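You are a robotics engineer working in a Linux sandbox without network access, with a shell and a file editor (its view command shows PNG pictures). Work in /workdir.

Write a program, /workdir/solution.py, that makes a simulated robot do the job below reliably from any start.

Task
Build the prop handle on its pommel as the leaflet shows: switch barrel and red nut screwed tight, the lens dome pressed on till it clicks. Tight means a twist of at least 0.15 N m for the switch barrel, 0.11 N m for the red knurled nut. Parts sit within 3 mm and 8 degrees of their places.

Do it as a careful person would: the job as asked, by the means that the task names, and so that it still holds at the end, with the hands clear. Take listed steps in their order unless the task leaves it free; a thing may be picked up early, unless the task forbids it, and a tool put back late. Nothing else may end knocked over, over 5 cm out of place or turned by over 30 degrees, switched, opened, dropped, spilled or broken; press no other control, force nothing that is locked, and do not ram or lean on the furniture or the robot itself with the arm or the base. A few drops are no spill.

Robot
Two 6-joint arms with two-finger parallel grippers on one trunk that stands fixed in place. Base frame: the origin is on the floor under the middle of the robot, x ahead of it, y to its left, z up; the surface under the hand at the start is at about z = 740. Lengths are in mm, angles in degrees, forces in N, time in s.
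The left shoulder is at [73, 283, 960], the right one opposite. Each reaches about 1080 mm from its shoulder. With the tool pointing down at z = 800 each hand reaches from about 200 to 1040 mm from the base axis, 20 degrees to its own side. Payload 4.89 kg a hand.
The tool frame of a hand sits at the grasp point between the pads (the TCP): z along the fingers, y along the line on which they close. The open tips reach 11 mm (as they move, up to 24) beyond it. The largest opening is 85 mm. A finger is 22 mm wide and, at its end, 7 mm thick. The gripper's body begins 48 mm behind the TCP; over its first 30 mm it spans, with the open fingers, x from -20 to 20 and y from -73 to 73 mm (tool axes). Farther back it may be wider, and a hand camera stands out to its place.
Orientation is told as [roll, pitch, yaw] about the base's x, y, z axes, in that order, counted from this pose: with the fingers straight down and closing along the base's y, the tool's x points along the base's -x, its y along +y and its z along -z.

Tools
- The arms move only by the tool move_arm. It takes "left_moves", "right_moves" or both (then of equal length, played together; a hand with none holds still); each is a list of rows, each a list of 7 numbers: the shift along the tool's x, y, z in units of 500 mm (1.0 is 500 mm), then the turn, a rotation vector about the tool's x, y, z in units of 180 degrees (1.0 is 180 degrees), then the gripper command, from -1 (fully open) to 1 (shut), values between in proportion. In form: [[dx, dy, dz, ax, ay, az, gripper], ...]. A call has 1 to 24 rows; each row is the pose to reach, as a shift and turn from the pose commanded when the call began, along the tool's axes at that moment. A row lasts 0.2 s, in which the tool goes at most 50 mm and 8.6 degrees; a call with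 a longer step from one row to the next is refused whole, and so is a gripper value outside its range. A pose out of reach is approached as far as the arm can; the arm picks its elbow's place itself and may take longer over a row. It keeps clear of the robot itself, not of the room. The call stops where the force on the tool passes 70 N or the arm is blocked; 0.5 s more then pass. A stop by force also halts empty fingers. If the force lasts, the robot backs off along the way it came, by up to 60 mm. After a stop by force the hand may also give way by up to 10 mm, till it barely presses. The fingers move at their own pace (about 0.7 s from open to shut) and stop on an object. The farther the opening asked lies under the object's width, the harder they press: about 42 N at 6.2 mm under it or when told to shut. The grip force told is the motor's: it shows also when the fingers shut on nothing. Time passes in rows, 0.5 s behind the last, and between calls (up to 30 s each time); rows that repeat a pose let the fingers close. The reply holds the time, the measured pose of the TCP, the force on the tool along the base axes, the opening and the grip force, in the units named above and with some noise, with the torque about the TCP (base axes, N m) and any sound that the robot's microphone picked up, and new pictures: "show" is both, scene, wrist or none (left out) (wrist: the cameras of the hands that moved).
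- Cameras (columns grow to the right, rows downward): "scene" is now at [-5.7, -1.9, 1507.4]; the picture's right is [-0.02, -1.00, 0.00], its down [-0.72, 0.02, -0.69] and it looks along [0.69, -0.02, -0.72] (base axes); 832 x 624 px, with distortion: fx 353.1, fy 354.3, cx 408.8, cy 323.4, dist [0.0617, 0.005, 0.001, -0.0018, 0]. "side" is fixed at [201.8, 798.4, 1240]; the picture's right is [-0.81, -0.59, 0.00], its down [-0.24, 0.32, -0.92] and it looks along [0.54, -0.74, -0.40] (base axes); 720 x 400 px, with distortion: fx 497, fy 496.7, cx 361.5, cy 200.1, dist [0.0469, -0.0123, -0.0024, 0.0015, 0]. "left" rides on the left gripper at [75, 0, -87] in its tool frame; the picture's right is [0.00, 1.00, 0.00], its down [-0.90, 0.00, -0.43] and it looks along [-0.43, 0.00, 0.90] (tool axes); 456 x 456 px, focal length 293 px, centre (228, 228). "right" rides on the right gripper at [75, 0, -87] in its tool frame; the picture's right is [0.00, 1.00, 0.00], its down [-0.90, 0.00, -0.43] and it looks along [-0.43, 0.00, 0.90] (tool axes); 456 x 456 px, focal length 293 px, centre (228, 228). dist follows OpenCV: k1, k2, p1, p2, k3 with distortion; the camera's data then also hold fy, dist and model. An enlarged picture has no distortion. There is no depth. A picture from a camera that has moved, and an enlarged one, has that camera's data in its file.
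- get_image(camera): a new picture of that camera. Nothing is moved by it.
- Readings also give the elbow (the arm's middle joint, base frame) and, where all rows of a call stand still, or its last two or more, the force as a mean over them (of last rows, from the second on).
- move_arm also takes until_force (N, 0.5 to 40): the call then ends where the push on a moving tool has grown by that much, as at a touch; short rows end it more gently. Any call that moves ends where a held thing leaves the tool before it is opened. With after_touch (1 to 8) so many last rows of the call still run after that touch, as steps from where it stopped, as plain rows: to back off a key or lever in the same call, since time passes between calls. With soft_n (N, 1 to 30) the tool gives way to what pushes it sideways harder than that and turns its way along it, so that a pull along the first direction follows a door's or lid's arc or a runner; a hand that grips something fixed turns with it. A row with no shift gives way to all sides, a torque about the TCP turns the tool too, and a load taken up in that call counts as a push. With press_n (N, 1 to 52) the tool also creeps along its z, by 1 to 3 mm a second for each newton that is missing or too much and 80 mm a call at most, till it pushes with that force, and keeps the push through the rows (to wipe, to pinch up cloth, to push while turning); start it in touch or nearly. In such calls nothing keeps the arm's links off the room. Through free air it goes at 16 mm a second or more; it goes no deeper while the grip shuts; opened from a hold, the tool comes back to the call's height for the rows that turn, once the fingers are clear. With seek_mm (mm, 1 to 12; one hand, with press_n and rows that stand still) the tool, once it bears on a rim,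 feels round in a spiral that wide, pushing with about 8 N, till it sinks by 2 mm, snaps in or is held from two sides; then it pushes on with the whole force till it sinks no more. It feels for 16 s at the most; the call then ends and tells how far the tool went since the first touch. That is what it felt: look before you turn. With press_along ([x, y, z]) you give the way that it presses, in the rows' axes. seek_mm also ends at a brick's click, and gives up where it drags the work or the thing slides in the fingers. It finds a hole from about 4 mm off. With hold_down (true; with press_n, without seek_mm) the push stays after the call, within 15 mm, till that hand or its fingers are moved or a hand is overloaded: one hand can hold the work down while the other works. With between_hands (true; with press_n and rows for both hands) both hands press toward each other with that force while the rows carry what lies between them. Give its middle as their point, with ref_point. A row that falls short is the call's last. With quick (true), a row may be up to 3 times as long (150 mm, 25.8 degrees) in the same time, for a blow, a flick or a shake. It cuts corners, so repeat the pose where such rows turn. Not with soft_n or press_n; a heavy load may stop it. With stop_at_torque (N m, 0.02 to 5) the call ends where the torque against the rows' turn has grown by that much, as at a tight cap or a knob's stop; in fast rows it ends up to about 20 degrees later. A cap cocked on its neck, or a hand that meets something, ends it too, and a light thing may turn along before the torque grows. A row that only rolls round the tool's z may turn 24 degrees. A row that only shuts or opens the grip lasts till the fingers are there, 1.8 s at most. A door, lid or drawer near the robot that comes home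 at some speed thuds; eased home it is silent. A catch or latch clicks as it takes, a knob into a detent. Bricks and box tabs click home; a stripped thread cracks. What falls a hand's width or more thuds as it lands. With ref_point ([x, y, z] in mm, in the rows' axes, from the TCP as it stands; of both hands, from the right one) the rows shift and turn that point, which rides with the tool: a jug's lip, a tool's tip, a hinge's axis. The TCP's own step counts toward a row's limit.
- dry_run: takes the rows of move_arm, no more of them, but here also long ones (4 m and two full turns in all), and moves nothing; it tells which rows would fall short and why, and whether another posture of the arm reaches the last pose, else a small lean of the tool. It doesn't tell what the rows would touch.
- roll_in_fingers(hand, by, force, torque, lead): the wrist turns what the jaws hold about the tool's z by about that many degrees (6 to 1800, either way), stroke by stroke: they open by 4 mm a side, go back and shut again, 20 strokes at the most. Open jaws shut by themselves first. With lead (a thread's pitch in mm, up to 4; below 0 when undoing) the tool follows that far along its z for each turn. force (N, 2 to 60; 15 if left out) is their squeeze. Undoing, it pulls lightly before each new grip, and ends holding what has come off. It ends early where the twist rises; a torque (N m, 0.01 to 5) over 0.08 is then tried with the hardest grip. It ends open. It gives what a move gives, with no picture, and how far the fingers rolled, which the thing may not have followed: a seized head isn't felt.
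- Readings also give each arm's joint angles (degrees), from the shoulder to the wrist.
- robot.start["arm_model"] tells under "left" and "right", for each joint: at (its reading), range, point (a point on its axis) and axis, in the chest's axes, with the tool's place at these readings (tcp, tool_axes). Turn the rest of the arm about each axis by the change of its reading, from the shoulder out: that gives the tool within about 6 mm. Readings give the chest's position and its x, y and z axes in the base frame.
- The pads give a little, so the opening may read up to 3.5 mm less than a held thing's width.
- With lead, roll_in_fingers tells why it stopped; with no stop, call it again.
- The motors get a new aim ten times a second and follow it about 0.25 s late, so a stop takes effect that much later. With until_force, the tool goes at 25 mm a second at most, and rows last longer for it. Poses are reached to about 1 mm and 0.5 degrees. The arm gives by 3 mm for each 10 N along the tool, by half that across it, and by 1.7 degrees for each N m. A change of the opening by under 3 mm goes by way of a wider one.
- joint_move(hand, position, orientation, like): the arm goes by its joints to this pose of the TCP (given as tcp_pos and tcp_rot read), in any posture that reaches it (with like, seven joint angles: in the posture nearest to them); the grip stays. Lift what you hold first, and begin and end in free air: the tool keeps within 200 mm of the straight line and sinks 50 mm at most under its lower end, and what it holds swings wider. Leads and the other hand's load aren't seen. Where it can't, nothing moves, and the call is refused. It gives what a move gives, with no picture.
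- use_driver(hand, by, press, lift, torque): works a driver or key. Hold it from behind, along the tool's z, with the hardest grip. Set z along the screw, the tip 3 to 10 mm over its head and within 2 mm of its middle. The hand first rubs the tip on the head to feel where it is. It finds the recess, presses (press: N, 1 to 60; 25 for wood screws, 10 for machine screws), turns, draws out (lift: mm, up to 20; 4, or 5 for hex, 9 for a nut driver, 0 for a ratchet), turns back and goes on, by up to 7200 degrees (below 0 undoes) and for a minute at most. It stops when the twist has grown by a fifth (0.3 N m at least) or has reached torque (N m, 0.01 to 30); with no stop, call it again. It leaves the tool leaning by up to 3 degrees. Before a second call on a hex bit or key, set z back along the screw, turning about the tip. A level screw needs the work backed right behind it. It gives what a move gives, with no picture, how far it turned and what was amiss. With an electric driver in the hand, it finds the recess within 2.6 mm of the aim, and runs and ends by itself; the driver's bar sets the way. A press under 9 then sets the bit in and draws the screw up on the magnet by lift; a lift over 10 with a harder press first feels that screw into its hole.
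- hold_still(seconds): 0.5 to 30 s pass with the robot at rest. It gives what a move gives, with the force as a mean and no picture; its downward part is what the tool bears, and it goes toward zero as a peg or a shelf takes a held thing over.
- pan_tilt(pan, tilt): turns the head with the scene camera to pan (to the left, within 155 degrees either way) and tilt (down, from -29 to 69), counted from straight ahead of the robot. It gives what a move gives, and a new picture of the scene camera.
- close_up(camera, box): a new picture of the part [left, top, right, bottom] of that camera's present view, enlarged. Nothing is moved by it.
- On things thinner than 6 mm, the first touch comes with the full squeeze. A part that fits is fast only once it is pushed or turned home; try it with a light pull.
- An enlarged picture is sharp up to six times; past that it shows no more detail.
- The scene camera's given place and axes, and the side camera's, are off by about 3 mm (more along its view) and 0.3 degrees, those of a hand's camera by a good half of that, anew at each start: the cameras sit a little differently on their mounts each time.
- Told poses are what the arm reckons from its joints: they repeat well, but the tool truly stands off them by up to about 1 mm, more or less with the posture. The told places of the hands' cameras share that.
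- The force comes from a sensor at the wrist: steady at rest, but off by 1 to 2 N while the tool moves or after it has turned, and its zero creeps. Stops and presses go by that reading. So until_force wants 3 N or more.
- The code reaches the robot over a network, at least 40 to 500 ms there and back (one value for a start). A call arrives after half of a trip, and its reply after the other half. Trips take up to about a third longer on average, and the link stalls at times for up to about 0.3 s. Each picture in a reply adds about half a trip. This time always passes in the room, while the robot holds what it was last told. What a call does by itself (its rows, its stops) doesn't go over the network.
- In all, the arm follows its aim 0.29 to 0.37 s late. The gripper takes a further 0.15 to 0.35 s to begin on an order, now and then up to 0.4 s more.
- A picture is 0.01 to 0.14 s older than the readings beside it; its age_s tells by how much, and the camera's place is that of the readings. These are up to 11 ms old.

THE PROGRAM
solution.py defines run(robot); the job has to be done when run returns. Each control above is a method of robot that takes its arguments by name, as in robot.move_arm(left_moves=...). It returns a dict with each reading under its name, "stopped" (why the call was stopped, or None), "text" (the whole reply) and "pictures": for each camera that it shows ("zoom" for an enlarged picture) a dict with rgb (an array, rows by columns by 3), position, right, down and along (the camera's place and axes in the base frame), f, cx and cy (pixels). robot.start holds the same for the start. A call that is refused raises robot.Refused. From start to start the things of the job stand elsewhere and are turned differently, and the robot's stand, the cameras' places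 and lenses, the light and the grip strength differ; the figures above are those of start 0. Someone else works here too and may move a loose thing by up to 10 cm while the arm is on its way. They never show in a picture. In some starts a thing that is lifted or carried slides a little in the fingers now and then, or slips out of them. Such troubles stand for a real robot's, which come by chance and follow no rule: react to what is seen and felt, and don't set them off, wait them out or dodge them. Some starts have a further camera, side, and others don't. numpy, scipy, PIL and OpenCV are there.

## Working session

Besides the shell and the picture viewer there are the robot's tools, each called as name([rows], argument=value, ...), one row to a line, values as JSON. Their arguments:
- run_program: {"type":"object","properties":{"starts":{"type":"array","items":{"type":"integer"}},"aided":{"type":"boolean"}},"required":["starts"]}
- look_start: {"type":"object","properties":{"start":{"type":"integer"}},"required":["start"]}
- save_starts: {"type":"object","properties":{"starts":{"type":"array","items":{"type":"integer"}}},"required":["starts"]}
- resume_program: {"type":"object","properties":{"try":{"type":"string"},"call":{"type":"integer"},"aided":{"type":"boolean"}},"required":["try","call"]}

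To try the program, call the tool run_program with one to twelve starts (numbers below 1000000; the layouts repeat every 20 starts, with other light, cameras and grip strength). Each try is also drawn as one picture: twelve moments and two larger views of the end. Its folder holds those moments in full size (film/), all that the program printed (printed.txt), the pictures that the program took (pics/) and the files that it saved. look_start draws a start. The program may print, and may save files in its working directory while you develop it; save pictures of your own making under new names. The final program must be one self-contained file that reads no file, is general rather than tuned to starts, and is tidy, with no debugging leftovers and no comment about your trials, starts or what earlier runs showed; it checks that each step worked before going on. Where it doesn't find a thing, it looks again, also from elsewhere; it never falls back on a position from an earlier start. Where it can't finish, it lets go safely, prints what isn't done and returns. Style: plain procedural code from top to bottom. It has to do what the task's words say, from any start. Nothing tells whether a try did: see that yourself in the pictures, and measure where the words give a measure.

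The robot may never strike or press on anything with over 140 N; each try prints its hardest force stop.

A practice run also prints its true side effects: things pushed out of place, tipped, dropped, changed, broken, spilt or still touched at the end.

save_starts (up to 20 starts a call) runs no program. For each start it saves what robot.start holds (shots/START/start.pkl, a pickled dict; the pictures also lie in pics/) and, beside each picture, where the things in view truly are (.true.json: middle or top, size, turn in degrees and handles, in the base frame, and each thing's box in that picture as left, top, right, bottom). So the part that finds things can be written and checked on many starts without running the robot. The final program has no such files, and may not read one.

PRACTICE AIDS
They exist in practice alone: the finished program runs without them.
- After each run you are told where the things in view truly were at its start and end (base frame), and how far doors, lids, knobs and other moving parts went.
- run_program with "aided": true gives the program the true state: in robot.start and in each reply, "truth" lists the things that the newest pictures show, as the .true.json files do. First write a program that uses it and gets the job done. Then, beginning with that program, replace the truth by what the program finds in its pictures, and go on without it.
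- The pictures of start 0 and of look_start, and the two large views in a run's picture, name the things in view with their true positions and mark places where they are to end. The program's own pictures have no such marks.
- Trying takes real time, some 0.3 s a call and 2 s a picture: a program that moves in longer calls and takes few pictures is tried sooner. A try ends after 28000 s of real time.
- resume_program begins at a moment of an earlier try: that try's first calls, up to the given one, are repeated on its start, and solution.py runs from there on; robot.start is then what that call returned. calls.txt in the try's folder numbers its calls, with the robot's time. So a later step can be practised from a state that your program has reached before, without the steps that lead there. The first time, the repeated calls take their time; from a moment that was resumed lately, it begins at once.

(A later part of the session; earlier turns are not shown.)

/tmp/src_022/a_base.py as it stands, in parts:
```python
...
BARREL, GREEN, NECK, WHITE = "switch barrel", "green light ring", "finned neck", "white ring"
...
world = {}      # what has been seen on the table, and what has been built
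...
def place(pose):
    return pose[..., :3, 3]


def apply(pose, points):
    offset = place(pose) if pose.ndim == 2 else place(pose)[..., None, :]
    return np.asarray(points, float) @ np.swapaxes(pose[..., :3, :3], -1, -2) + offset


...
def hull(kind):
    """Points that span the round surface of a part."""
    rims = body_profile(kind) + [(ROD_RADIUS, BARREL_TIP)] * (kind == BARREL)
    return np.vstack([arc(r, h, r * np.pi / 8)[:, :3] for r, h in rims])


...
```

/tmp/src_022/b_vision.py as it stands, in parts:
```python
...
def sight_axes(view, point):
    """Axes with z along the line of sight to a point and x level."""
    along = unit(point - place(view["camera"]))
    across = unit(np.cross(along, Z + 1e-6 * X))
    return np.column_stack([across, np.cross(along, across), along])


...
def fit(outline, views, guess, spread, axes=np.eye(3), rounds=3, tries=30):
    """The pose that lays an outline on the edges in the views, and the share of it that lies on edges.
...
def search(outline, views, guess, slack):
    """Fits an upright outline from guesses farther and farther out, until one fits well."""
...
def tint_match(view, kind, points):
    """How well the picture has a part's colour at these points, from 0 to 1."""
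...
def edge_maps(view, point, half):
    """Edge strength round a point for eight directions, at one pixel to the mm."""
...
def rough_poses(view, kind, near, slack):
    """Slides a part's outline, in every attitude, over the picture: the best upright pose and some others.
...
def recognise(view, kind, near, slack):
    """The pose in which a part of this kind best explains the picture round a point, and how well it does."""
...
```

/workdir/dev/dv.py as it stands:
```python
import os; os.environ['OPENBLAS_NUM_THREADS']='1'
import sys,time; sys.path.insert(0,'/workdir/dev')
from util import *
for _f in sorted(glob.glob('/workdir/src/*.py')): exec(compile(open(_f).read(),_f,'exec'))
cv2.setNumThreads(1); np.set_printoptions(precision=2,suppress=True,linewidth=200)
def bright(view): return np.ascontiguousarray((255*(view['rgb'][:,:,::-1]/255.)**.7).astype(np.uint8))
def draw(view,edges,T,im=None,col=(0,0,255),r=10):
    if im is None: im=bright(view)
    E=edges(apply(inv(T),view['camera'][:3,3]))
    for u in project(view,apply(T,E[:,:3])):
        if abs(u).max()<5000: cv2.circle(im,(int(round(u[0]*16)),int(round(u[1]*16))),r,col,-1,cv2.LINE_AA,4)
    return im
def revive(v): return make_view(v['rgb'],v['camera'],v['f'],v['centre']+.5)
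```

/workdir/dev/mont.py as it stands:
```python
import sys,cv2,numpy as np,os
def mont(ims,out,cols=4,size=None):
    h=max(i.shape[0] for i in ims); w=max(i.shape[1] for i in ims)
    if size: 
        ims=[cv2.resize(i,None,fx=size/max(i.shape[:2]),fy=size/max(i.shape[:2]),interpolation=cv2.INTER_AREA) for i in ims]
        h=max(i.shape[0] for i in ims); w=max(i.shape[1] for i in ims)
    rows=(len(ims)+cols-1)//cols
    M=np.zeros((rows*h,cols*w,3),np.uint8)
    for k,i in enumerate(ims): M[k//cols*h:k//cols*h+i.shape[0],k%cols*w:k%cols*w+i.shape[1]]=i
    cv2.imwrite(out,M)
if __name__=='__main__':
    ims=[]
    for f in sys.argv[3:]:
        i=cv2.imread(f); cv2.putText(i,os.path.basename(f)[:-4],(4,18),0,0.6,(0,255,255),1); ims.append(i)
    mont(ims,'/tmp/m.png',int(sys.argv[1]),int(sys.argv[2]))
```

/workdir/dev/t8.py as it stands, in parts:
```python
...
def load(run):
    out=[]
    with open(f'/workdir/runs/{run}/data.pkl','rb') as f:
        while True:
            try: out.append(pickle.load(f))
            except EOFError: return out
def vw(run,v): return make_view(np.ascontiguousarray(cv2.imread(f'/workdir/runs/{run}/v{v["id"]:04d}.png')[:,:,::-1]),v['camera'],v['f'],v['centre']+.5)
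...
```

```bash
cd /workdir; cat > dev/barz.py <<'E'
import sys,re
for r in sys.argv[1:]:
    out=[];on=False;tips=[]
    for l in open(f'/workdir/runs/{r}/trace.txt'):
        if 'build switch' in l: on=True
        if 'build green' in l: on=False
        m=re.search(r'search .*\(<([\d.-]+) ([\d.-]+) ([\d.]+) ',l)
        if m: tips.append(float(m[3]))
        if not on: continue
        m=re.search(r'find_marker.*\(<\S+ \S+ (\S+) \S+ y(-?\d+)> ([\d.]+)',l)
        if m and float(m[3])>.3: out.append('y%d@%s'%(int(m[2])%360,m[1]))
    import numpy as np
    t=np.array(tips); lo=t[(t>890)&(t<905)]; hi=t[(t>997)&(t<1001.5)]
    print(r,'tip0 %.2f'%np.median(lo),'tip1',hi[-7:].round(1) if len(hi) else None, 'diff %.2f'%(np.median(hi[-7:-1])-np.median(lo)) if len(hi)>1 else '',*out[:3],'...',out[-1:])
E
python dev/barz.py 022_start{50,51,52,53,54,55,56,57,58,59,62} 019_start{40,41,42,43,45,49} 024_start{43,50,51,55,57}; grep -E 'search|tighten|find_marker' runs/024_start51/trace.txt | cut -c1-200
```

```text
022_start50 tip0 899.40 tip1 [ 999.4  999.5  999.2  999.3  998.8 1000.1] diff 99.90 y42@770.4 y192@908.4 y178@908.4 ... ['y178@908.4']
022_start51 tip0 898.50 tip1 [ 998.5  999.7  999.4  999.1  999.9  998.8 1000.3] diff 100.75 y203@759.3 y172@908.9 y130@908.5 ... ['y178@908.6']
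022_start52 tip0 898.60 tip1 [ 999.9 1001.2 1000.2 1000.5 1000.5 1000.6] diff 101.90 y92@770.0 y92@770.0 y200@908.6 ... ['y182@908.6']
022_start53 tip0 898.90 tip1 [1000.   999.2  999.   999.3  999.3 1000.6  999. ] diff 100.40 y68@770.8 y192@908.2 y178@908.3 ... ['y100@908.2']
022_start54 tip0 898.80 tip1 [1000.   999.6  999.1  999.4 1000.1 1000.2  999.5] diff 101.00 y256@770.4 y220@908.4 y190@908.3 ... ['y166@908.1']
022_start55 tip0 898.90 tip1 [1000.1 1000.2 1000.   999.8  999.3 1000.6 1000.1] diff 101.15 y109@771.1 y112@771.1 y212@908.4 ... ['y192@908.6']
022_start56 tip0 899.00 tip1 [ 999.7 1000.7] diff 100.70 y149@770.8 y149@770.8 y216@908.5 ... ['y180@908.7']
022_start57 tip0 899.10 tip1 [ 999.8  999.6  999.8 1000.1 1000.   999.1 1000. ] diff 100.70 y254@761.3 y234@909.3 y190@909.0 ... ['y182@909.3']
022_start58 tip0 898.90 tip1 [ 999.2  999.7  999.6  999.7 1000.4 1000.1] diff 100.80 y287@770.3 y289@770.3 y216@908.8 ... ['y182@908.7']
022_start59 tip0 898.90 tip1 [ 999.3 1000.4 1000.2  999.6  999.3  999.4] diff 100.70 y252@771.2 y236@908.6 y202@908.8 ... ['y182@909.0']
022_start62 tip0 898.80 tip1 [1000.   999.8  999.5  999.6  999.9  999.9 1000.2] diff 101.05 y191@771.2 y218@908.8 y190@908.7 ... ['y178@908.5']
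019_start40 tip0 898.50 tip1 [999.6 999.4 999.2 999.3 999.6 999.7] diff 100.90 y306@771.3 y305@771.3 y194@908.1 ... ['y194@908.1']
019_start41 tip0 899.80 tip1 [ 999.9 1000.1 1000.7 1000.3  999.5  999.4] diff 100.30 y202@769.8 y200@909.2 ... ['y200@909.2']
019_start42 tip0 899.10 tip1 [ 999.2  999.6 1000.   999.7  999.8  999.8  999.9] diff 100.65 y191@771.1 y208@908.7 ... ['y208@908.7']
019_start43 tip0 899.35 tip1 [1000.6 1000.1 1000.7 1000.1 1000.  1000.  1000.4] diff 100.75 y35@771.6 y162@909.3 y130@909.1 ... ['y130@909.1']
019_start45 tip0 898.50 tip1 [ 999.5  999.   999.   999.2 1000.4  999.2] diff 100.70 y271@759.2 y271@759.2 y194@908.9 ... ['y194@908.9']
019_start49 tip0 898.90 tip1 [ 999.   999.8  999.6  999.7  999.1 1000.3] diff 100.70 y77@770.5 y76@770.5 y190@908.6 ... ['y190@908.6']
024_start43 tip0 898.95 tip1 [1001.3]  ... []
024_start50 tip0 898.95 tip1 None  ... []
024_start51 tip0 898.80 tip1 None  ... []
024_start55 tip0 899.30 tip1 None  ... []
024_start57 tip0 899.60 tip1 None  ... []
  14   17.1  search (#12 #14) (<689.6 -52.4 898.0 t0.0 y0> 0.74) d [-0.85 -4.04 -2.4 ]
  23   46.3   find_marker #23 switch barrel -> (<489.2 -201.6 758.8 t0.0 y-158> 0.56)
  32   63.0    search (#30 #32) (<689.3 -52.2 899.6 t0.0 y-0> 0.62) d [-0.34  0.14  1.57]
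  44   89.0   search (#42 #44) (<689.0 -52.2 1004.4 t0.1 y-0> 0.54) d [-0.62  0.17  3.55]
  80  177.2   find_marker #80 switch barrel -> (<689.1 -52.0 908.7 t0.1 y174> 0.58)
 105  219.8  tighten 0.4634521528879885 [0.14, 0.13, 0.1, 0.13, 0.12, 0.12, 0.13, 0.1, 0.21, 0.13, 0.02, 0.03, 0.03, 0.0, 0.0, -0.02, 0.18, 0.18, 0.19, 0.24, 0.28, 0.2, 0.2, 0.3, 0.69, 0.02, 0.04, 0.0
 109  225.3   find_marker #109 switch barrel -> (<689.1 -52.2 908.5 t0.0 y162> 0.58)
 131  264.2  tighten 0.6586266627955999 [0.07, 0.06, 0.04, 0.04, 0.04, 0.04, 0.44, 0.22, 0.17, 0.4, 0.71, 0.7, 0.06, 0.04, 0.04]
 136  271.3   find_marker #136 switch barrel -> (<689.4 -52.2 908.6 t0.1 y162> 0.58)
```

```bash
cd /workdir; cat runs/022_start53/printed.txt; n=$(grep -n 'restart_thread' runs/022_start53/trace.txt | head -1 | cut -d: -f1); tail -n +$n runs/022_start53/trace.txt | grep -v -E 'recognise' | cut -c1-190 | sed -n '22,95p'
```

```text
At the brass spacer: the left hand missed its hold.
At the leather grip ring: the left arm was stopped: stopped in row 9 (left hand): the held thing left the tool; the commanded pose is now the measured one.
At the blue guard: the right arm was stopped: stopped in row 4 (right hand): the held thing left the tool; the commanded pose is now the measured one.
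The switch barrel took a twist of 0.30 N m.
At the switch barrel: the right hand has met something.
At the switch barrel: the right hand has met something.
At the switch barrel: the switch barrel does not show in its place.
At the switch barrel: the switch barrel does not show in its place.
At the switch barrel: the switch barrel does not show in its place.
At the switch barrel: the switch barrel does not show in its place.
At the switch barrel: the switch barrel does not show in its place.
At the switch barrel: the switch barrel does not show in its place.
Not done: switch barrel, green light ring, finned neck, white ring, flared emitter, red knurled nut, lens dome.
 470  889.8     grip 35.7 22.3 F [ 0.2 -0.3  1.2]
 473  897.5    inspect right
 476  901.5     fit (#476) (<788.3 -1.9 908.6 t0.2 y-176> 0.65) d [-0.05  0.12 -0.13]
 476  901.5     find_marker #476 switch barrel -> (<788.3 -1.9 908.6 t0.2 y-132> 0.55)
 480  905.3    search (#478 #480) (<788.1 -1.9 1000.0 t0.1 y0> 0.63) d [-0.24  0.12 -1.79]
 483  912.6    feel 0 <788.5 -2.4 989.9 t0.2v y-160> err [ 0.37 -0.54 -0.06] F [0.6 0.  0.5]
 485  916.8    grip 7.6 21.8 F [  6.7   9.  -10.2]
 487  922.7    wind None <788.1 -2.0 991.0 t0.2v y-14> F [-4.5 -6.7  8.8] -0.1
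 491  931.3    grip 7.6 22.2 F [ 7.   8.5 -9.7]
 493  937.1    wind None <788.2 -2.2 992.1 t0.1v y-14> F [-3.2 -5.6  8.9] -0.08
 497  945.5    grip 7.6 22.2 F [ 7.3  8.6 -9.5]
 499  951.4    wind None <788.4 -1.8 992.5 t0.1v y-14> F [-4.5 -7.1  5.3] -0.11
 503  959.9    grip 7.6 21.8 F [  6.5   9.1 -10. ]
 505  965.7    wind None <788.0 -1.8 994.7 t0.1v y-14> F [-2.7 -6.3 13.2] -0.09
 509  974.5    grip 7.6 22.0 F [ 6.4  9.4 -9.7]
 511  980.4    wind None <788.0 -2.0 994.9 t0.1v y-13> F [-4.3 -5.4  8. ] -0.09
 513  983.8    press 6  [788.3, -2.3, 997.6] [-3.4, -6.2, 6.3]
 514  988.9     press 6  [787.4, -1.5, 995.0] [0.9, 0.6, 3.4]
 515  994.0     press 6  [788.7, -1.0, 989.5] [6.7, 9.6, 2.0]
 515  994.0    wind None <788.7 -1.0 989.5 t0.5v y36> F [6.7 9.6 2. ] 0.11
 518 1000.1     !! move RuntimeError('the right hand has met something')
 518 1000.1     <788.8 -1.6 989.0 t0.3v y36> goal <788.2 -1.4 1059.4 t0.3v y36> [ 20.7  52.4   0.   36.   88.6  89.9 165.1]
 518 1000.1  clear_hands
 520 1006.8  survey
 524 1008.0   fit (#524) (<787.1 -4.3 746.7 t0.3 y0> 0.81) d [-1.31 -2.35  6.99]
 524 1008.0   parts fin[704, -75]t0:0.83 gre[838, -73]t0:0.83 red[843, -310]t0:0.79 fla[576, -115]t0:0.75 whi[912, -144]t0:0.69 len[897, -20]t0:0.35
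 524 1008.0  state
 524 1008.0  build switch barrel
 524 1008.0   run_down right switch barrel
 528 1018.6    search (#526 #528) (<787.8 -1.8 1004.1 t0.1 y0> 0.61) d [-0.57  0.18  2.35]
 531 1025.7    feel 0 <788.1 -2.1 994.1 t0.3v y-159> err [ 0.3  -0.31  0.  ] F [-1.2  0.6  0.8]
 533 1029.9    grip 7.6 21.7 F [-5.1 -5.7  8.7]
 535 1035.7    wind None <787.8 -1.8 993.1 t0.2v y41> F [  6.4  10.  -10.9] 0.15
 539 1044.1    grip 7.6 22.0 F [-5.1 -5.8  7.9]
 541 1050.0    wind None <788.0 -2.0 992.1 t0.1v y41> F [  5.4  10.4 -11. ] 0.11
 545 1058.3    grip 7.6 22.2 F [-5.3 -6.2  8.1]
 547 1064.1    wind None <788.2 -1.7 990.6 t0.2v y41> F [  5.9   9.4 -11.2] 0.11
 551 1072.5    grip 7.6 22.0 F [-5.  -6.5  8.1]
 553 1078.3    wind None <788.0 -1.9 990.3 t0.2v y41> F [  4.8  10.2 -11. ] 0.13
 557 1086.9    grip 7.6 22.1 F [-5.  -6.2  8. ]
 559 1092.7    wind None <788.0 -1.8 989.7 t0.1v y41> F [  5.4  10.4 -10.7] 0.12
 562 1098.6   inspect right
 564 1100.5    fit (#564) (<788.2 -1.8 908.3 t0.2 y-132> 0.65) d [-0.13  0.17 -0.4 ]
 564 1100.5    find_marker #564 switch barrel -> (<788.2 -1.8 908.3 t0.2 y140> 0.59)
 564 1100.5   reach_in 45
 567 1111.6    feel 0 <784.1 1.9 920.7 t30.0v y140> err [ 0.64 -0.24  0.84] F [ 1.2 -0.9  0. ]
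 576 1125.8    grip 35.7 21.6 F [ 0.9 -0.2 -0.2]
 595 1151.5   tighten 0.20525106366941062 [0.15, 0.13, 0.11, 0.08, 0.11, 0.1, 0.13, 0.11, 0.12, 0.11, -0.06, -0.06, -0.05, -0.04, -0.02, -0.02, 0.02, 0.04, 0.09, 0.06, 0.04, 0.05, 0.01, 0.11
 596 1153.2   inspect right
 599 1160.2    fit (#599) (<788.4 -1.7 908.2 t0.2 y140> 0.68) d [ 0.    0.31 -0.5 ]
 599 1160.2    find_marker #599 switch barrel -> (<788.4 -1.7 908.2 t0.2 y100> 0.37)
 599 1160.2   reach_in 45
 603 1171.5    feel 0 <789.5 -8.5 919.3 t30.0v y100> err [ 0.02 -0.21 -0.56] F [-0.2  0.1 -0.2]
 612 1185.7    grip 35.7 21.4 F [ 0.1 -0.5  0. ]
 631 1212.3   tighten 0.2959916653297321 [-0.01, -0.0, 0.0, -0.11, -0.08, -0.11, 0.13, 0.14, 0.18, 0.23, 0.22, 0.21, 0.18, 0.22, 0.27, 0.13, 0.26, 0.19, 0.26, 0.19, 0.12, -0.08, -0.07, -0.05
 632 1214.0   inspect right
 635 1220.0    fit (#635) (<788.5 -1.7 908.4 t0.2 y100> 0.71) d [ 0.15  0.33 -0.34]
 635 1220.0    find_marker #635 switch barrel -> (<788.5 -1.7 908.4 t0.2 y100> 0.00)
 637 1226.0     !! move RuntimeError('the right hand has met something')
 637 1226.0     <802.1 -2.2 1049.5 t19.9v y-180> goal <792.9 10.4 1049.5 t20.0v y-110> [ 22.4  41.8   0.   52.7 113.1  97.4  20.8]
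 637 1226.0  clear_hands
 639 1231.2  survey
 643 1232.4   fit (#643) (<787.2 -4.2 746.7 t0.3 y0> 0.81) d [-1.19 -2.24  6.95]
 643 1232.4   parts fin[704, -75]t0:0.83 gre[838, -73]t0:0.82 red[843, -310]t0:0.76 fla[576, -116]t0:0.76 whi[912, -144]t0:0.69 len[897, -20]t0:0.35 fin[800, -26]t89:0.38
 643 1232.4  state
 643 1232.4  build switch barrel
 643 1232.4   run_down right switch barrel
 647 1243.7    search (#645 #647) (<788.6 -1.8 999.2 t0.0 y-0> 0.54) d [ 0.22  0.18 -2.52]
 650 1251.0    feel 0 <788.8 -1.9 989.1 t0.0v y-159> err [ 0.21 -0.1  -0.13] F [ 0.6 -0.3 -0.2]
 652 1255.4    grip 7.6 21.9 F [-4.5 -5.9  8.6]
 654 1261.3    wind None <788.3 -1.9 989.1 t0.0v y41> F [  6.3   8.4 -12.3] 0.16
 657 1267.3   inspect right
 659 1269.2    fit (#659) (<788.4 -1.5 908.3 t0.2 y100> 0.71) d [ 0.    0.47 -0.48]
 659 1269.2    find_marker #659 switch barrel -> (<788.4 -1.5 908.3 t0.2 y100> 0.00)
```

```bash
cd /workdir; n=$(grep -n 'restart_thread' runs/022_start53/trace.txt | head -1 | cut -d: -f1); tail -n +$n runs/022_start53/trace.txt | grep -v -E 'recognise' | cut -c1-190 | sed -n '96,106p'; python dev/mont.py 4 380 $(ls runs/022_start53/v06[5-7]*.png | head -4)
```

```text
 661 1272.5    fit (#661) (<788.4 -1.2 908.0 t0.0 y100> 0.76) d [ 0.    0.75 -0.76]
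 661 1272.5    find_marker #661 switch barrel -> (<788.4 -1.2 908.0 t0.0 y100> 0.00)
 661 1272.5    !! inspect RuntimeError('the switch barrel does not show in its place')
 661 1272.5  clear_hands
 663 1278.1  survey
 667 1279.3   fit (#667) (<787.2 -4.3 746.7 t0.3 y0> 0.81) d [-1.21 -2.34  6.97]
 667 1279.3   parts fin[704, -75]t0:0.83 gre[838, -73]t0:0.82 red[843, -310]t0:0.77 fla[576, -116]t0:0.76 whi[912, -145]t0:0.69 len[897, -20]t0:0.35 fin[819, 22]t89:0.36
 667 1279.3  state
 667 1279.3  build switch barrel
 667 1279.3   run_down right switch barrel
 671 1289.6    search (#669 #671) (<788.8 -1.8 999.0 t0.1 y0> 0.58) d [ 0.39  0.13 -2.78]
```

View /tmp/m.png

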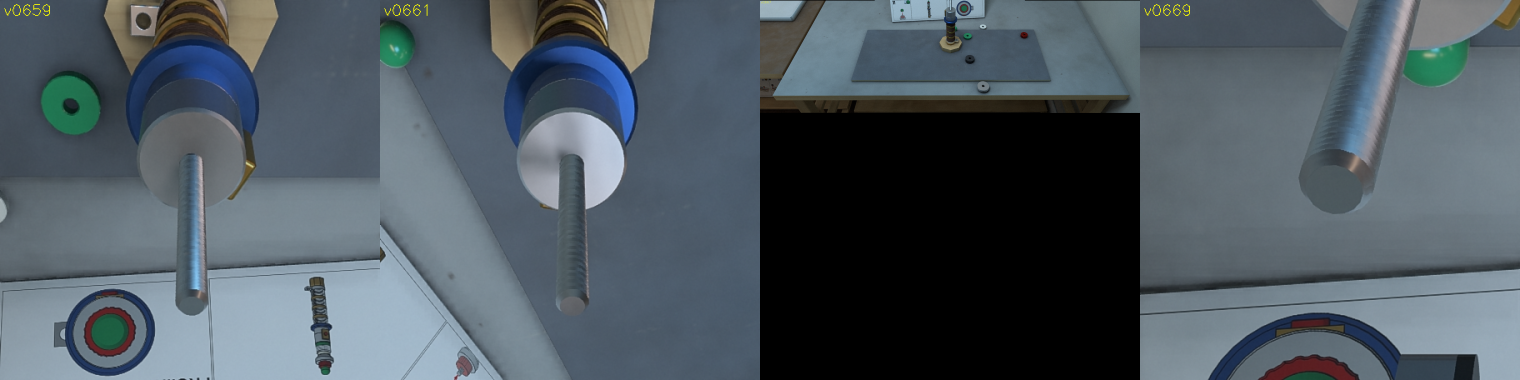

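```bash
cd /workdir; cat runs/022_start54/printed.txt | cut -c1-150 | uniq -c; grep -n -B7 -A2 -E '!! ' runs/022_start54/trace.txt | grep -v -E 'recognise|state' | cut -d- -f2- | cut -c1-200 | head -75
```

```text
      1 At the leather grip ring: the right hand missed its hold.
      1 At the switch barrel: the left arm fell short.
      1 The switch barrel took a twist of 0.34 N m.
      1 The switch barrel took a twist of 0.33 N m.
      1 The switch barrel took a twist of 0.25 N m.
      1 The barrel's switch faces 14 degrees away from the front.
      3 At the white ring: the right arm has no free way.
      1 The red knurled nut took a twist of 0.26 N m.
      8 At the lens dome: the right arm has no free way.
      1 The hands are not clear: the right arm has no free way.
      1 Not done: lens dome.
  93  153.3    plan (right <807.3 -160.0 777.3 t0.0v y-163> True) grip <0.0 0.0 17.9 t0.0v y-50> [ 9.  0.  0. -8.] 0.1s
  97  162.8    plan (right <807.3 -160.0 777.3 t0.0v y-162> True) grip <0.0 0.0 17.9 t0.0v y-90> [ 9.  0.  0. -8.] 0.1s
  99  167.7    feel 0 <807.9 -160.2 776.9 t0.4v y-162> err [ 0.6  -0.22 -0.45] F [ 0.6 -0.5  1.1]
 100  170.1    grip 0.0 20.4 F [ 0.7 -0.5  0.9]
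99: 102  173.3    !! pick RuntimeError('the right hand missed its hold')
 102  173.3  clear_hands
 104  178.7  survey
-
 252  410.3    press 6  [787.5, -52.3, 968.2] [-0.1, -0.6, 5.9]
 253  413.4     press 6  [788.1, -51.9, 967.8] [1.6, -2.5, 4.2]
 254  416.6     press 6  [789.4, -52.1, 967.3] [2.3, -1.4, 3.6]
 254  416.6    wind None <789.4 -52.1 967.3 t1.1v y-9> F [ 2.3 -1.4  3.6] -0.03
 256  420.3     >> left hand out of reach, approached as far as the arm can: row 3 (row 3: joint 3 at its end (1 is at the shoulder); short by 11.0 mm and 0.0 degrees)
 257  421.3     >> left hand out of reach, approached as far as the arm can: row 1 (row 1: joint 3 at its end (1 is at the shoulder); short by 10.0 mm and 0.0 degrees)
 258  422.3     >> left hand out of reach, approached as far as the arm can: row 1 (row 1: joint 3 at its end (1 is at the shoulder); short by 8.0 mm and 0.0 degrees)
246: 258  422.3     !! move RuntimeError('the left arm fell short')
 258  422.3     <786.3 -50.6 1023.4 t0.6v y-9> goal <789.3 -52.1 1044.4 t1.1v y-9> [  23.9   67.2    0.     1.6   68.2   89.6 -165.3]
 258  422.3  clear_hands
-
 802 1387.5    feel 0 <788.8 -52.4 964.3 t0.4v y150> err [ 0.05 -0.1  -0.3 ] F [-0.2 -0.3  0.6]
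 804 1390.8   inspect right
 806 1392.7    fit (#806) (<787.8 -52.3 944.4 t0.2 y0> 0.68) d [-0.62 -0.21 -0.06]
 806 1392.7  build white ring
 806 1392.7   pick (white ring <872.5 -58.9 754.4 t0.0 y-95> 0.35)
 806 1392.7    plan (right <871.8 -57.9 777.5 t12.0v y125> True) grip <-6.0 -0.0 22.3 t12.0v y-139> [12. -5. 11. 66.] 0.8s
496: 807 1395.3    !! pick RuntimeError('the right arm has no free way')
 807 1395.3  clear_hands
 809 1400.1  survey
 813 1401.2   fit (#813) (<787.9 -54.3 740.7 t0.4 y0> 0.82) d [-0.55 -2.15  1.31]
 813 1401.2   parts red[670, -393]t0:0.80 fla[594, -214]t24:0.77 len[890, -108]t0:0.76 whi[872, -59]t0:0.35
 813 1401.2  build white ring
 813 1401.2   pick (white ring <872.5 -58.9 754.4 t0.0 y-95> 0.35)
 813 1401.2    plan (right <875.3 -62.8 777.2 t12.0v y125> True) grip <0.0 -0.0 23.3 t12.0v y-139> [12. -5. 11. 66.] 0.7s
505: 813 1401.2    !! pick RuntimeError('the right arm has no free way')
 813 1401.2  clear_hands
 814 1405.9  survey
 818 1407.0   fit (#818) (<787.9 -54.3 740.7 t0.4 y0> 0.82) d [-0.55 -2.14  1.31]
 818 1407.0   parts red[670, -393]t0:0.80 len[890, -108]t0:0.77 fla[594, -214]t24:0.77 whi[872, -59]t0:0.35
 818 1407.0  build white ring
 818 1407.0   pick (white ring <872.5 -58.9 754.4 t0.0 y-95> 0.35)
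 818 1407.0    plan (right <873.6 -60.4 777.8 t12.0v y125> True) grip <-3.0 0.0 23.3 t12.0v y-139> [12. -5. 11. 66.] 0.7s
514: 818 1407.0    !! pick RuntimeError('the right arm has no free way')
 818 1407.0  clear_hands
 819 1412.6  survey
-
 975 1699.2    plan (right <878.8 -107.1 776.2 t0.0v y-153> False) grip <0.0 0.0 17.3 t0.0v y-90> [ 12.   0.   0. -15.] 0.1s
 977 1705.8    feel 0 <878.4 -107.7 775.8 t0.2v y-153> err [-0.36 -0.59 -0.45] F [-0.3 -0.1  0.3]
 978 1707.3    grip 20.8 24.4 F [ 0.  -0.1  0.6]
 979 1709.0   look_in_hand right
 980 1709.0    fit (#980) (<879.5 -106.4 803.7 t0.5 y-63> 0.67) d [ 0.56  0.24 -0.62]
 980 1709.0    fit (#980) (<879.5 -106.4 803.6 t0.5 y-63> 0.68) d [ 0.59  0.25 -0.67]
 980 1709.0   put_down right <662.5 -132.9 780.4 t0.1v y-150>
621: 980 1709.0    !! put_down RuntimeError('the right arm has no free way')
 980 1709.0  clear_hands
 981 1711.0   put_down right <662.5 -132.9 780.4 t0.1v y-150>
624: 981 1711.0    !! put_down RuntimeError('the right arm has no free way')
 981 1711.0  clear_hands
 982 1712.8   put_down right <662.5 -132.9 780.4 t0.1v y-150>
627: 982 1712.8    !! put_down RuntimeError('the right arm has no free way')
 982 1712.8  clear_hands
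 983 1714.5   put_down right <662.5 -132.9 780.4 t0.1v y-150>
630: 983 1714.5    !! put_down RuntimeError('the right arm has no free way')
 983 1714.5  clear_hands
 984 1716.2   put_down right <662.5 -132.9 780.4 t0.1v y-150>
633: 984 1716.2    !! put_down RuntimeError('the right arm has no free way')
 984 1716.2  clear_hands
 985 1718.0   put_down right <662.5 -132.9 780.4 t0.1v y-150>
636: 985 1718.0    !! put_down RuntimeError('the right arm has no free way')
 985 1718.0  clear_hands
 986 1719.7   put_down right <662.5 -132.9 780.4 t0.1v y-150>
639: 986 1719.7    !! put_down RuntimeError('the right arm has no free way')
 986 1719.7  clear_hands
 987 1721.5   put_down right <662.5 -132.9 780.4 t0.1v y-150>
642: 987 1721.5    !! put_down RuntimeError('the right arm has no free way')
 987 1721.5  clear_hands
```

```bash
cd /workdir; cat runs/022_start56/printed.txt | cut -c1-150 | uniq -c; n=$(grep -n 'build white' runs/022_start56/trace.txt | head -1 | cut -d: -f1); tail -n +$n runs/022_start56/trace.txt | grep -v -E 'state|clear_h|survey|fit ' | cut -c1-200 | head -50
```

```text
      1 The switch barrel took a twist of 0.32 N m.
      1 At the white ring: the right arm was stopped: stopped in row 11 (right hand): the held thing left the tool; the commanded pose is now the measured one
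      2 At the white ring: the white ring is not where it was seen.
      1 At the white ring: no white ring is in sight.
      2 At the white ring: the white ring is not where it was seen.
      1 At the white ring: no white ring is in sight.
      1 At the white ring: the white ring is not where it was seen.
      1 Not done: white ring, flared emitter, red knurled nut, lens dome.
 433  672.7  build white ring
 433  672.7   pick (white ring <724.3 -412.4 753.8 t58.0 y-152> 0.43)
 433  672.7    plan (right <725.6 -416.4 776.7 t10.3v y94> True) grip <0.0 0.0 23.3 t48.0v y-119> [-15.  -6.   9.  71.] 0.4s
 437  679.1    recognise #437 white ring -> (<725.7 -417.1 751.9 t41.6 y-179> 0.82)
 437  679.1    recognise #437 white ring -> (<725.7 -417.1 751.9 t41.6 y-179> 0.82)
 437  679.1    recognise #437 flared emitter -> (<730.8 -423.4 740.6 t75.0v y-1> 0.25)
 437  679.1    plan (right <725.4 -424.2 774.1 t17.6v y92> True) grip <-0.0 0.0 23.3 t24.0v y-90> [-18.  -5.  17.  70.] 0.5s
 439  681.2    recognise #439 white ring -> (<725.8 -417.4 751.9 t41.7 y179> 0.83)
 439  681.2    recognise #439 white ring -> (<725.8 -417.4 751.9 t41.8 y180> 0.83)
 439  681.2    recognise #439 flared emitter -> (<722.8 -418.4 754.7 t90.0v y11> 0.12)
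 439  681.2    plan (right <725.9 -427.1 772.2 t17.7v y89> True) grip <3.0 0.0 22.3 t24.0v y-90> [-18.  -6.  17.  71.] 0.6s
 441  686.1    feel 0 <726.0 -426.7 772.5 t17.7v y89> err [0.1  0.36 0.29] F [-0.2  0.   0.1]
 442  688.3    grip 28.7 20.6 F [0. 0. 0.]
 443  689.7   thread_on right
 443  689.7    line_up right
 444  692.4      >> heard: thud stopped in row 11 (right hand): the held thing left the tool; the commanded pose is now the measured one
 444  692.4      !! move RuntimeError('the right arm was stopped: stopped in row 11 (right hand): the held thing left the tool; the commanded pose is now the measured one')
 444  692.4      <624.8 -185.6 958.1 t13.9v y145> goal <559.0 -26.0 1049.6 t30.0v y179> [ 10.9  14.9   0.  106.1 134.6  92.6  44.7]
 451  699.8   parts red[617, -412]t0:0.81 len[599, -91]t0:0.78 fla[821, -380]t0:0.70 whi[676, -290]t89:0.68
 451  699.8  build white ring
 451  699.8   pick (white ring <675.7 -290.3 765.3 t88.9 y14> 0.68)
 451  699.8    plan (right <679.5 -303.8 781.4 t41.0v y100> True) grip <0.0 0.0 21.3 t48.0v y61> [-15. -24.  34.  56.] 0.5s
 453  706.1    recognise #453 white ring -> (<673.7 -292.3 754.8 t0.0 y20> 0.17)
 453  706.1    recognise #453 white ring -> (<675.1 -292.9 765.4 t68.5 y-168> 0.16)
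 453  706.1    recognise #453 flared emitter -> (<675.2 -301.6 759.8 t0.0 y23> 0.10)
 453  706.1    !! pick RuntimeError('the white ring is not where it was seen')
 459  712.5   parts red[617, -412]t0:0.80 len[599, -91]t0:0.78 fla[821, -379]t0:0.71 whi[676, -290]t89:0.47
 459  712.5  build white ring
 459  712.5   pick (white ring <675.7 -290.3 765.3 t88.8 y14> 0.47)
 459  712.5    plan (right <676.1 -302.2 783.3 t41.3v y109> True) grip <-3.0 -0.0 21.3 t48.0v y69> [-16. -17.  38.  52.] 0.6s
 461  719.9    recognise #461 white ring -> (<675.1 -294.3 762.5 t0.0 y-5> 0.16)
 461  719.9    recognise #461 white ring -> (<674.9 -291.6 754.8 t0.0 y-5> 0.16)
 461  719.9    recognise #461 flared emitter -> (<667.3 -289.1 759.8 t0.0 y-5> 0.09)
 461  719.9    !! pick RuntimeError('the white ring is not where it was seen')
 467  726.2   parts red[617, -412]t0:0.80 len[599, -91]t0:0.79 fla[821, -380]t0:0.70
 467  726.2  build white ring
 471  729.6    parts red[617, -412]t0:0.81 len[599, -91]t0:0.80 fla[821, -380]t0:0.70
 474  736.9   parts red[617, -412]t0:0.81 len[599, -91]t0:0.80 fla[821, -380]t0:0.70
 476  739.5   parts red[617, -412]t0:0.81 len[599, -91]t0:0.80 fla[821, -380]t0:0.70
 478  742.5   parts red[617, -412]t0:0.81 len[599, -91]t0:0.80 fla[821, -380]t0:0.70
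 480  745.6   parts red[617, -412]t0:0.81 len[599, -91]t0:0.80 fla[821, -380]t0:0.70
 482  748.3   parts red[617, -412]t0:0.81 len[599, -91]t0:0.80 fla[821, -380]t0:0.70
 484  752.3   parts red[617, -412]t0:0.81 len[599, -91]t0:0.80 fla[821, -380]t0:0.70
 488  760.8   parts red[617, -412]t0:0.81 len[599, -91]t0:0.80 fla[821, -380]t0:0.70
 490  763.5   parts red[617, -412]t0:0.81 len[599, -91]t0:0.80 fla[821, -380]t0:0.70
 492  767.0   parts red[617, -412]t0:0.81 len[599, -91]t0:0.80 fla[821, -380]t0:0.70
 494  769.6   parts red[617, -412]t0:0.81 len[599, -91]t0:0.80 fla[821, -380]t0:0.70
 496  772.3   parts red[617, -412]t0:0.81 len[599, -91]t0:0.80 fla[821, -380]t0:0.70
 498  775.7   parts red[617, -412]t0:0.81 len[599, -91]t0:0.80 fla[821, -380]t0:0.70
 498  775.7   !! build RuntimeError('no white ring is in sight')
```

```bash
cd /workdir; python dev/mont.py 3 456 runs/022_start56/v04{53,61,80}.png; cat dev/t8.py
```

```text
from dv import *
def load(run):
    out=[]
    with open(f'/workdir/runs/{run}/data.pkl','rb') as f:
        while True:
            try: out.append(pickle.load(f))
            except EOFError: return out
def vw(run,v): return make_view(np.ascontiguousarray(cv2.imread(f'/workdir/runs/{run}/v{v["id"]:04d}.png')[:,:,::-1]),v['camera'],v['f'],v['centre']+.5)
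if __name__=='__main__':
  for run in ['015_start20','015_start28','012_start2','012_start6']:
    for d in [d for d in load(run) if d[0]=='fit' and d[2]=='sight'][:3]:
        views=[vw(run,v) for v in d[3][1]]; t0=time.time(); g=d[3][2]
        T,s=search(rod_outline,views,g,18); dt=time.time()-t0
        R=[fit(rod_outline, views, frame(sh) @ g, (2, 2, 2, 0.1, 0.1, 0), rounds=4, tries=60) for sh in product(range(-18,19,6),repeat=3)]
        wrong=[(round(float(sc),2),place(P-T).round(1).tolist()) for P,sc in R if norm(place(P-T))>1.2]
        print(run,d[1],place(T),round(s,2),'%.1fs'%dt,len(R)-len(wrong),sorted(wrong)[-2:])
```

View /tmp/m.png

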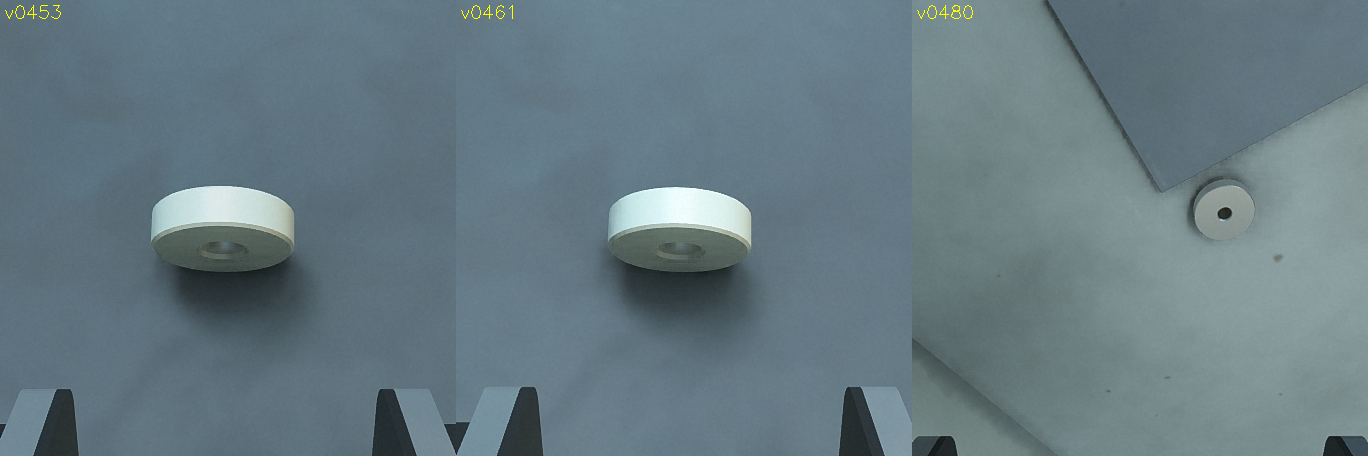

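```bash
cd /workdir/dev; cat dv.py; cat > t18.py <<'E'
from t8 import *
run='022_start56'
D=load(run)
for d in [d for d in D if d[0]=='view' and d[1] in (453,461)]:
    world.update(d[3]); v=vw(run,d[2]); near=np.array([675.7,-290.3,765.3])
    axes=sight_axes(v,near)
    for p in rough_poses(v,WHITE,near,10):
        q,s=fit(partial(part_outline,WHITE),[v],p,(1.5,1.5,6,6,6,6),axes,tries=16)
        print(place(p),p[:3,2],'->',place(q),q[:3,2],s,tint_match(v,WHITE,apply(q,.6*hull(WHITE))))
    print(recognise(v,WHITE,near,10)[1], axes[:,2], v['f']/norm(near-place(v['camera'])))
    m=edge_maps(v,near,50); cv2.imwrite('/tmp/e%d.png'%d[1],cv2.resize(m.max(0),None,fx=4,fy=4))
E
python t18.py
```

```text
import os; os.environ['OPENBLAS_NUM_THREADS']='1'
import sys,time; sys.path.insert(0,'/workdir/dev')
from util import *
for _f in sorted(glob.glob('/workdir/src/*.py')): exec(compile(open(_f).read(),_f,'exec'))
cv2.setNumThreads(1); np.set_printoptions(precision=2,suppress=True,linewidth=200)
def bright(view): return np.ascontiguousarray((255*(view['rgb'][:,:,::-1]/255.)**.7).astype(np.uint8))
def draw(view,edges,T,im=None,col=(0,0,255),r=10):
    if im is None: im=bright(view)
    E=edges(apply(inv(T),view['camera'][:3,3]))
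    for u in project(view,apply(T,E[:,:3])):
        if abs(u).max()<5000: cv2.circle(im,(int(round(u[0]*16)),int(round(u[1]*16))),r,col,-1,cv2.LINE_AA,4)
    return im
def revive(v): return make_view(v['rgb'],v['camera'],v['f'],v['centre']+.5)
[ 675.11 -294.5   763.88] [0. 0. 1.] -> [ 675.2  -294.6   764.24] [ 0.06 -0.03  1.  ] 0.21648968394211418 0.5307434679546387
[ 675.11 -294.5   763.88] [-0.33  0.89  0.31] -> [ 673.9  -291.16  753.61] [-0.19  0.93  0.31] 0.3972182126287716 0.39650843664025764
[ 674.47 -292.74  764.59] [ 0.32 -0.86 -0.4 ] -> [ 675.1  -292.93  765.5 ] [ 0.17 -0.91 -0.37] 0.41873062315373233 0.40392254161809354
0.16076034768839048 [-0.12  0.33 -0.93] 4.887745102828726
[ 675.37 -294.02  763.87] [ 0. -0.  1.] -> [ 674.65 -296.91  766.51] [-0.06  0.09  0.99] 0.21219774867903923 0.5218902709625625
[ 677.36 -294.2   763.87] [-0.18  0.94  0.3 ] -> [ 677.96 -294.16  764.19] [-0.17  0.94  0.3 ] 0.20241988322861273 0.4096322566757
[ 673.38 -293.84  763.87] [ 0.18 -0.9  -0.4 ] -> [ 675.16 -293.04  764.94] [ 0.23 -0.91 -0.35] 0.40833576387928244 0.406500012993381
0.16522290045899662 [ 0.03  0.36 -0.93] 4.882974429550735
```

```bash
cd /workdir; for f in runs/0{15,16,17,18,19,22}*/trace.txt; do python - $f <<'E'
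import sys,re
L=open(sys.argv[1]).read().split('\n')
for i,l in enumerate(L):
    if '>>' in l and 'left the tool' in l:
        g=[x for x in L[:i] if re.search(r' grip [\d]',x)][-1].split()[1]
        b=[x for x in L[:i] if ' pick (' in x][-1].split('pick')[1]
        nx=[x for x in L[i:] if ' pick (' in x][:1]
        print(sys.argv[1][5:-10],b,'dt %.1f'%(float(l.split()[1])-float(g)),L[i+2].split('goal')[0].split(None,2)[2],'->',nx[0].split('pick')[1] if nx else None)
E
done
```

```text
016_start24  (leather grip ring <575.1 216.2 759.5 t0.0 y-79> 0.77) dt 4.6 <698.0 -70.1 944.8 t5.9v y171>  ->  (leather grip ring <639.7 73.1 759.5 t0.0 y-95> 0.78)
016_start24  (white ring <678.4 -169.6 754.5 t0.0 y-91> 0.73) dt 4.7 <558.5 -171.1 1049.0 t11.8v y-115>  ->  (white ring <579.7 -173.4 754.5 t0.0 y-118> 0.75)
016_start27  (brass spacer <537.8 15.7 744.4 t0.0 y-114> 0.84) dt 2.4 <534.4 17.3 810.1 t0.0v y167>  ->  (brass spacer <537.7 10.1 744.4 t0.0 y-62> 0.83)
019_start42  (blue guard <591.8 -92.4 755.1 t0.0 y-112> 0.81) dt 9.6 <687.7 -52.4 930.0 t0.1v y170>  ->  (blue guard <700.1 -163.3 755.1 t0.0 y-91> 0.75)
022_start50  (leather grip ring <618.4 260.9 759.4 t0.0 y-55> 0.75) dt 4.0 <747.3 24.7 948.0 t5.8v y170>  ->  (leather grip ring <682.9 145.9 759.4 t0.0 y-78> 0.75)
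022_start53  (leather grip ring <638.6 262.1 759.8 t0.0 y-77> 0.75) dt 4.3 <785.4 49.5 934.1 t5.6v y162>  ->  (leather grip ring <695.2 177.4 759.8 t0.0 y-66> 0.76)
022_start53  (blue guard <600.7 -245.6 751.3 t19.4 y-96> 0.69) dt 2.5 <593.8 -244.9 813.2 t20.1v y-178>  ->  (blue guard <595.9 -243.6 749.1 t13.5 y-98> 0.66)
022_start55  (brass spacer <726.5 261.8 755.1 t0.0 y-82> 0.85) dt 3.8 <743.5 76.8 945.0 t5.9v y180>  ->  (brass spacer <734.2 185.7 755.1 t0.0 y-76> 0.84)
022_start56  (white ring <724.3 -412.4 753.8 t58.0 y-152> 0.43) dt 4.1 <624.8 -185.6 958.1 t13.9v y145>  ->  (white ring <675.7 -290.3 765.3 t88.9 y14> 0.68)
022_start57  (blue guard <651.6 -324.4 752.1 t17.5 y-128> 0.72) dt 2.4 <650.6 -332.2 814.5 t17.2v y-103>  ->  (blue guard <648.9 -322.9 752.4 t18.3 y-138> 0.71)
```

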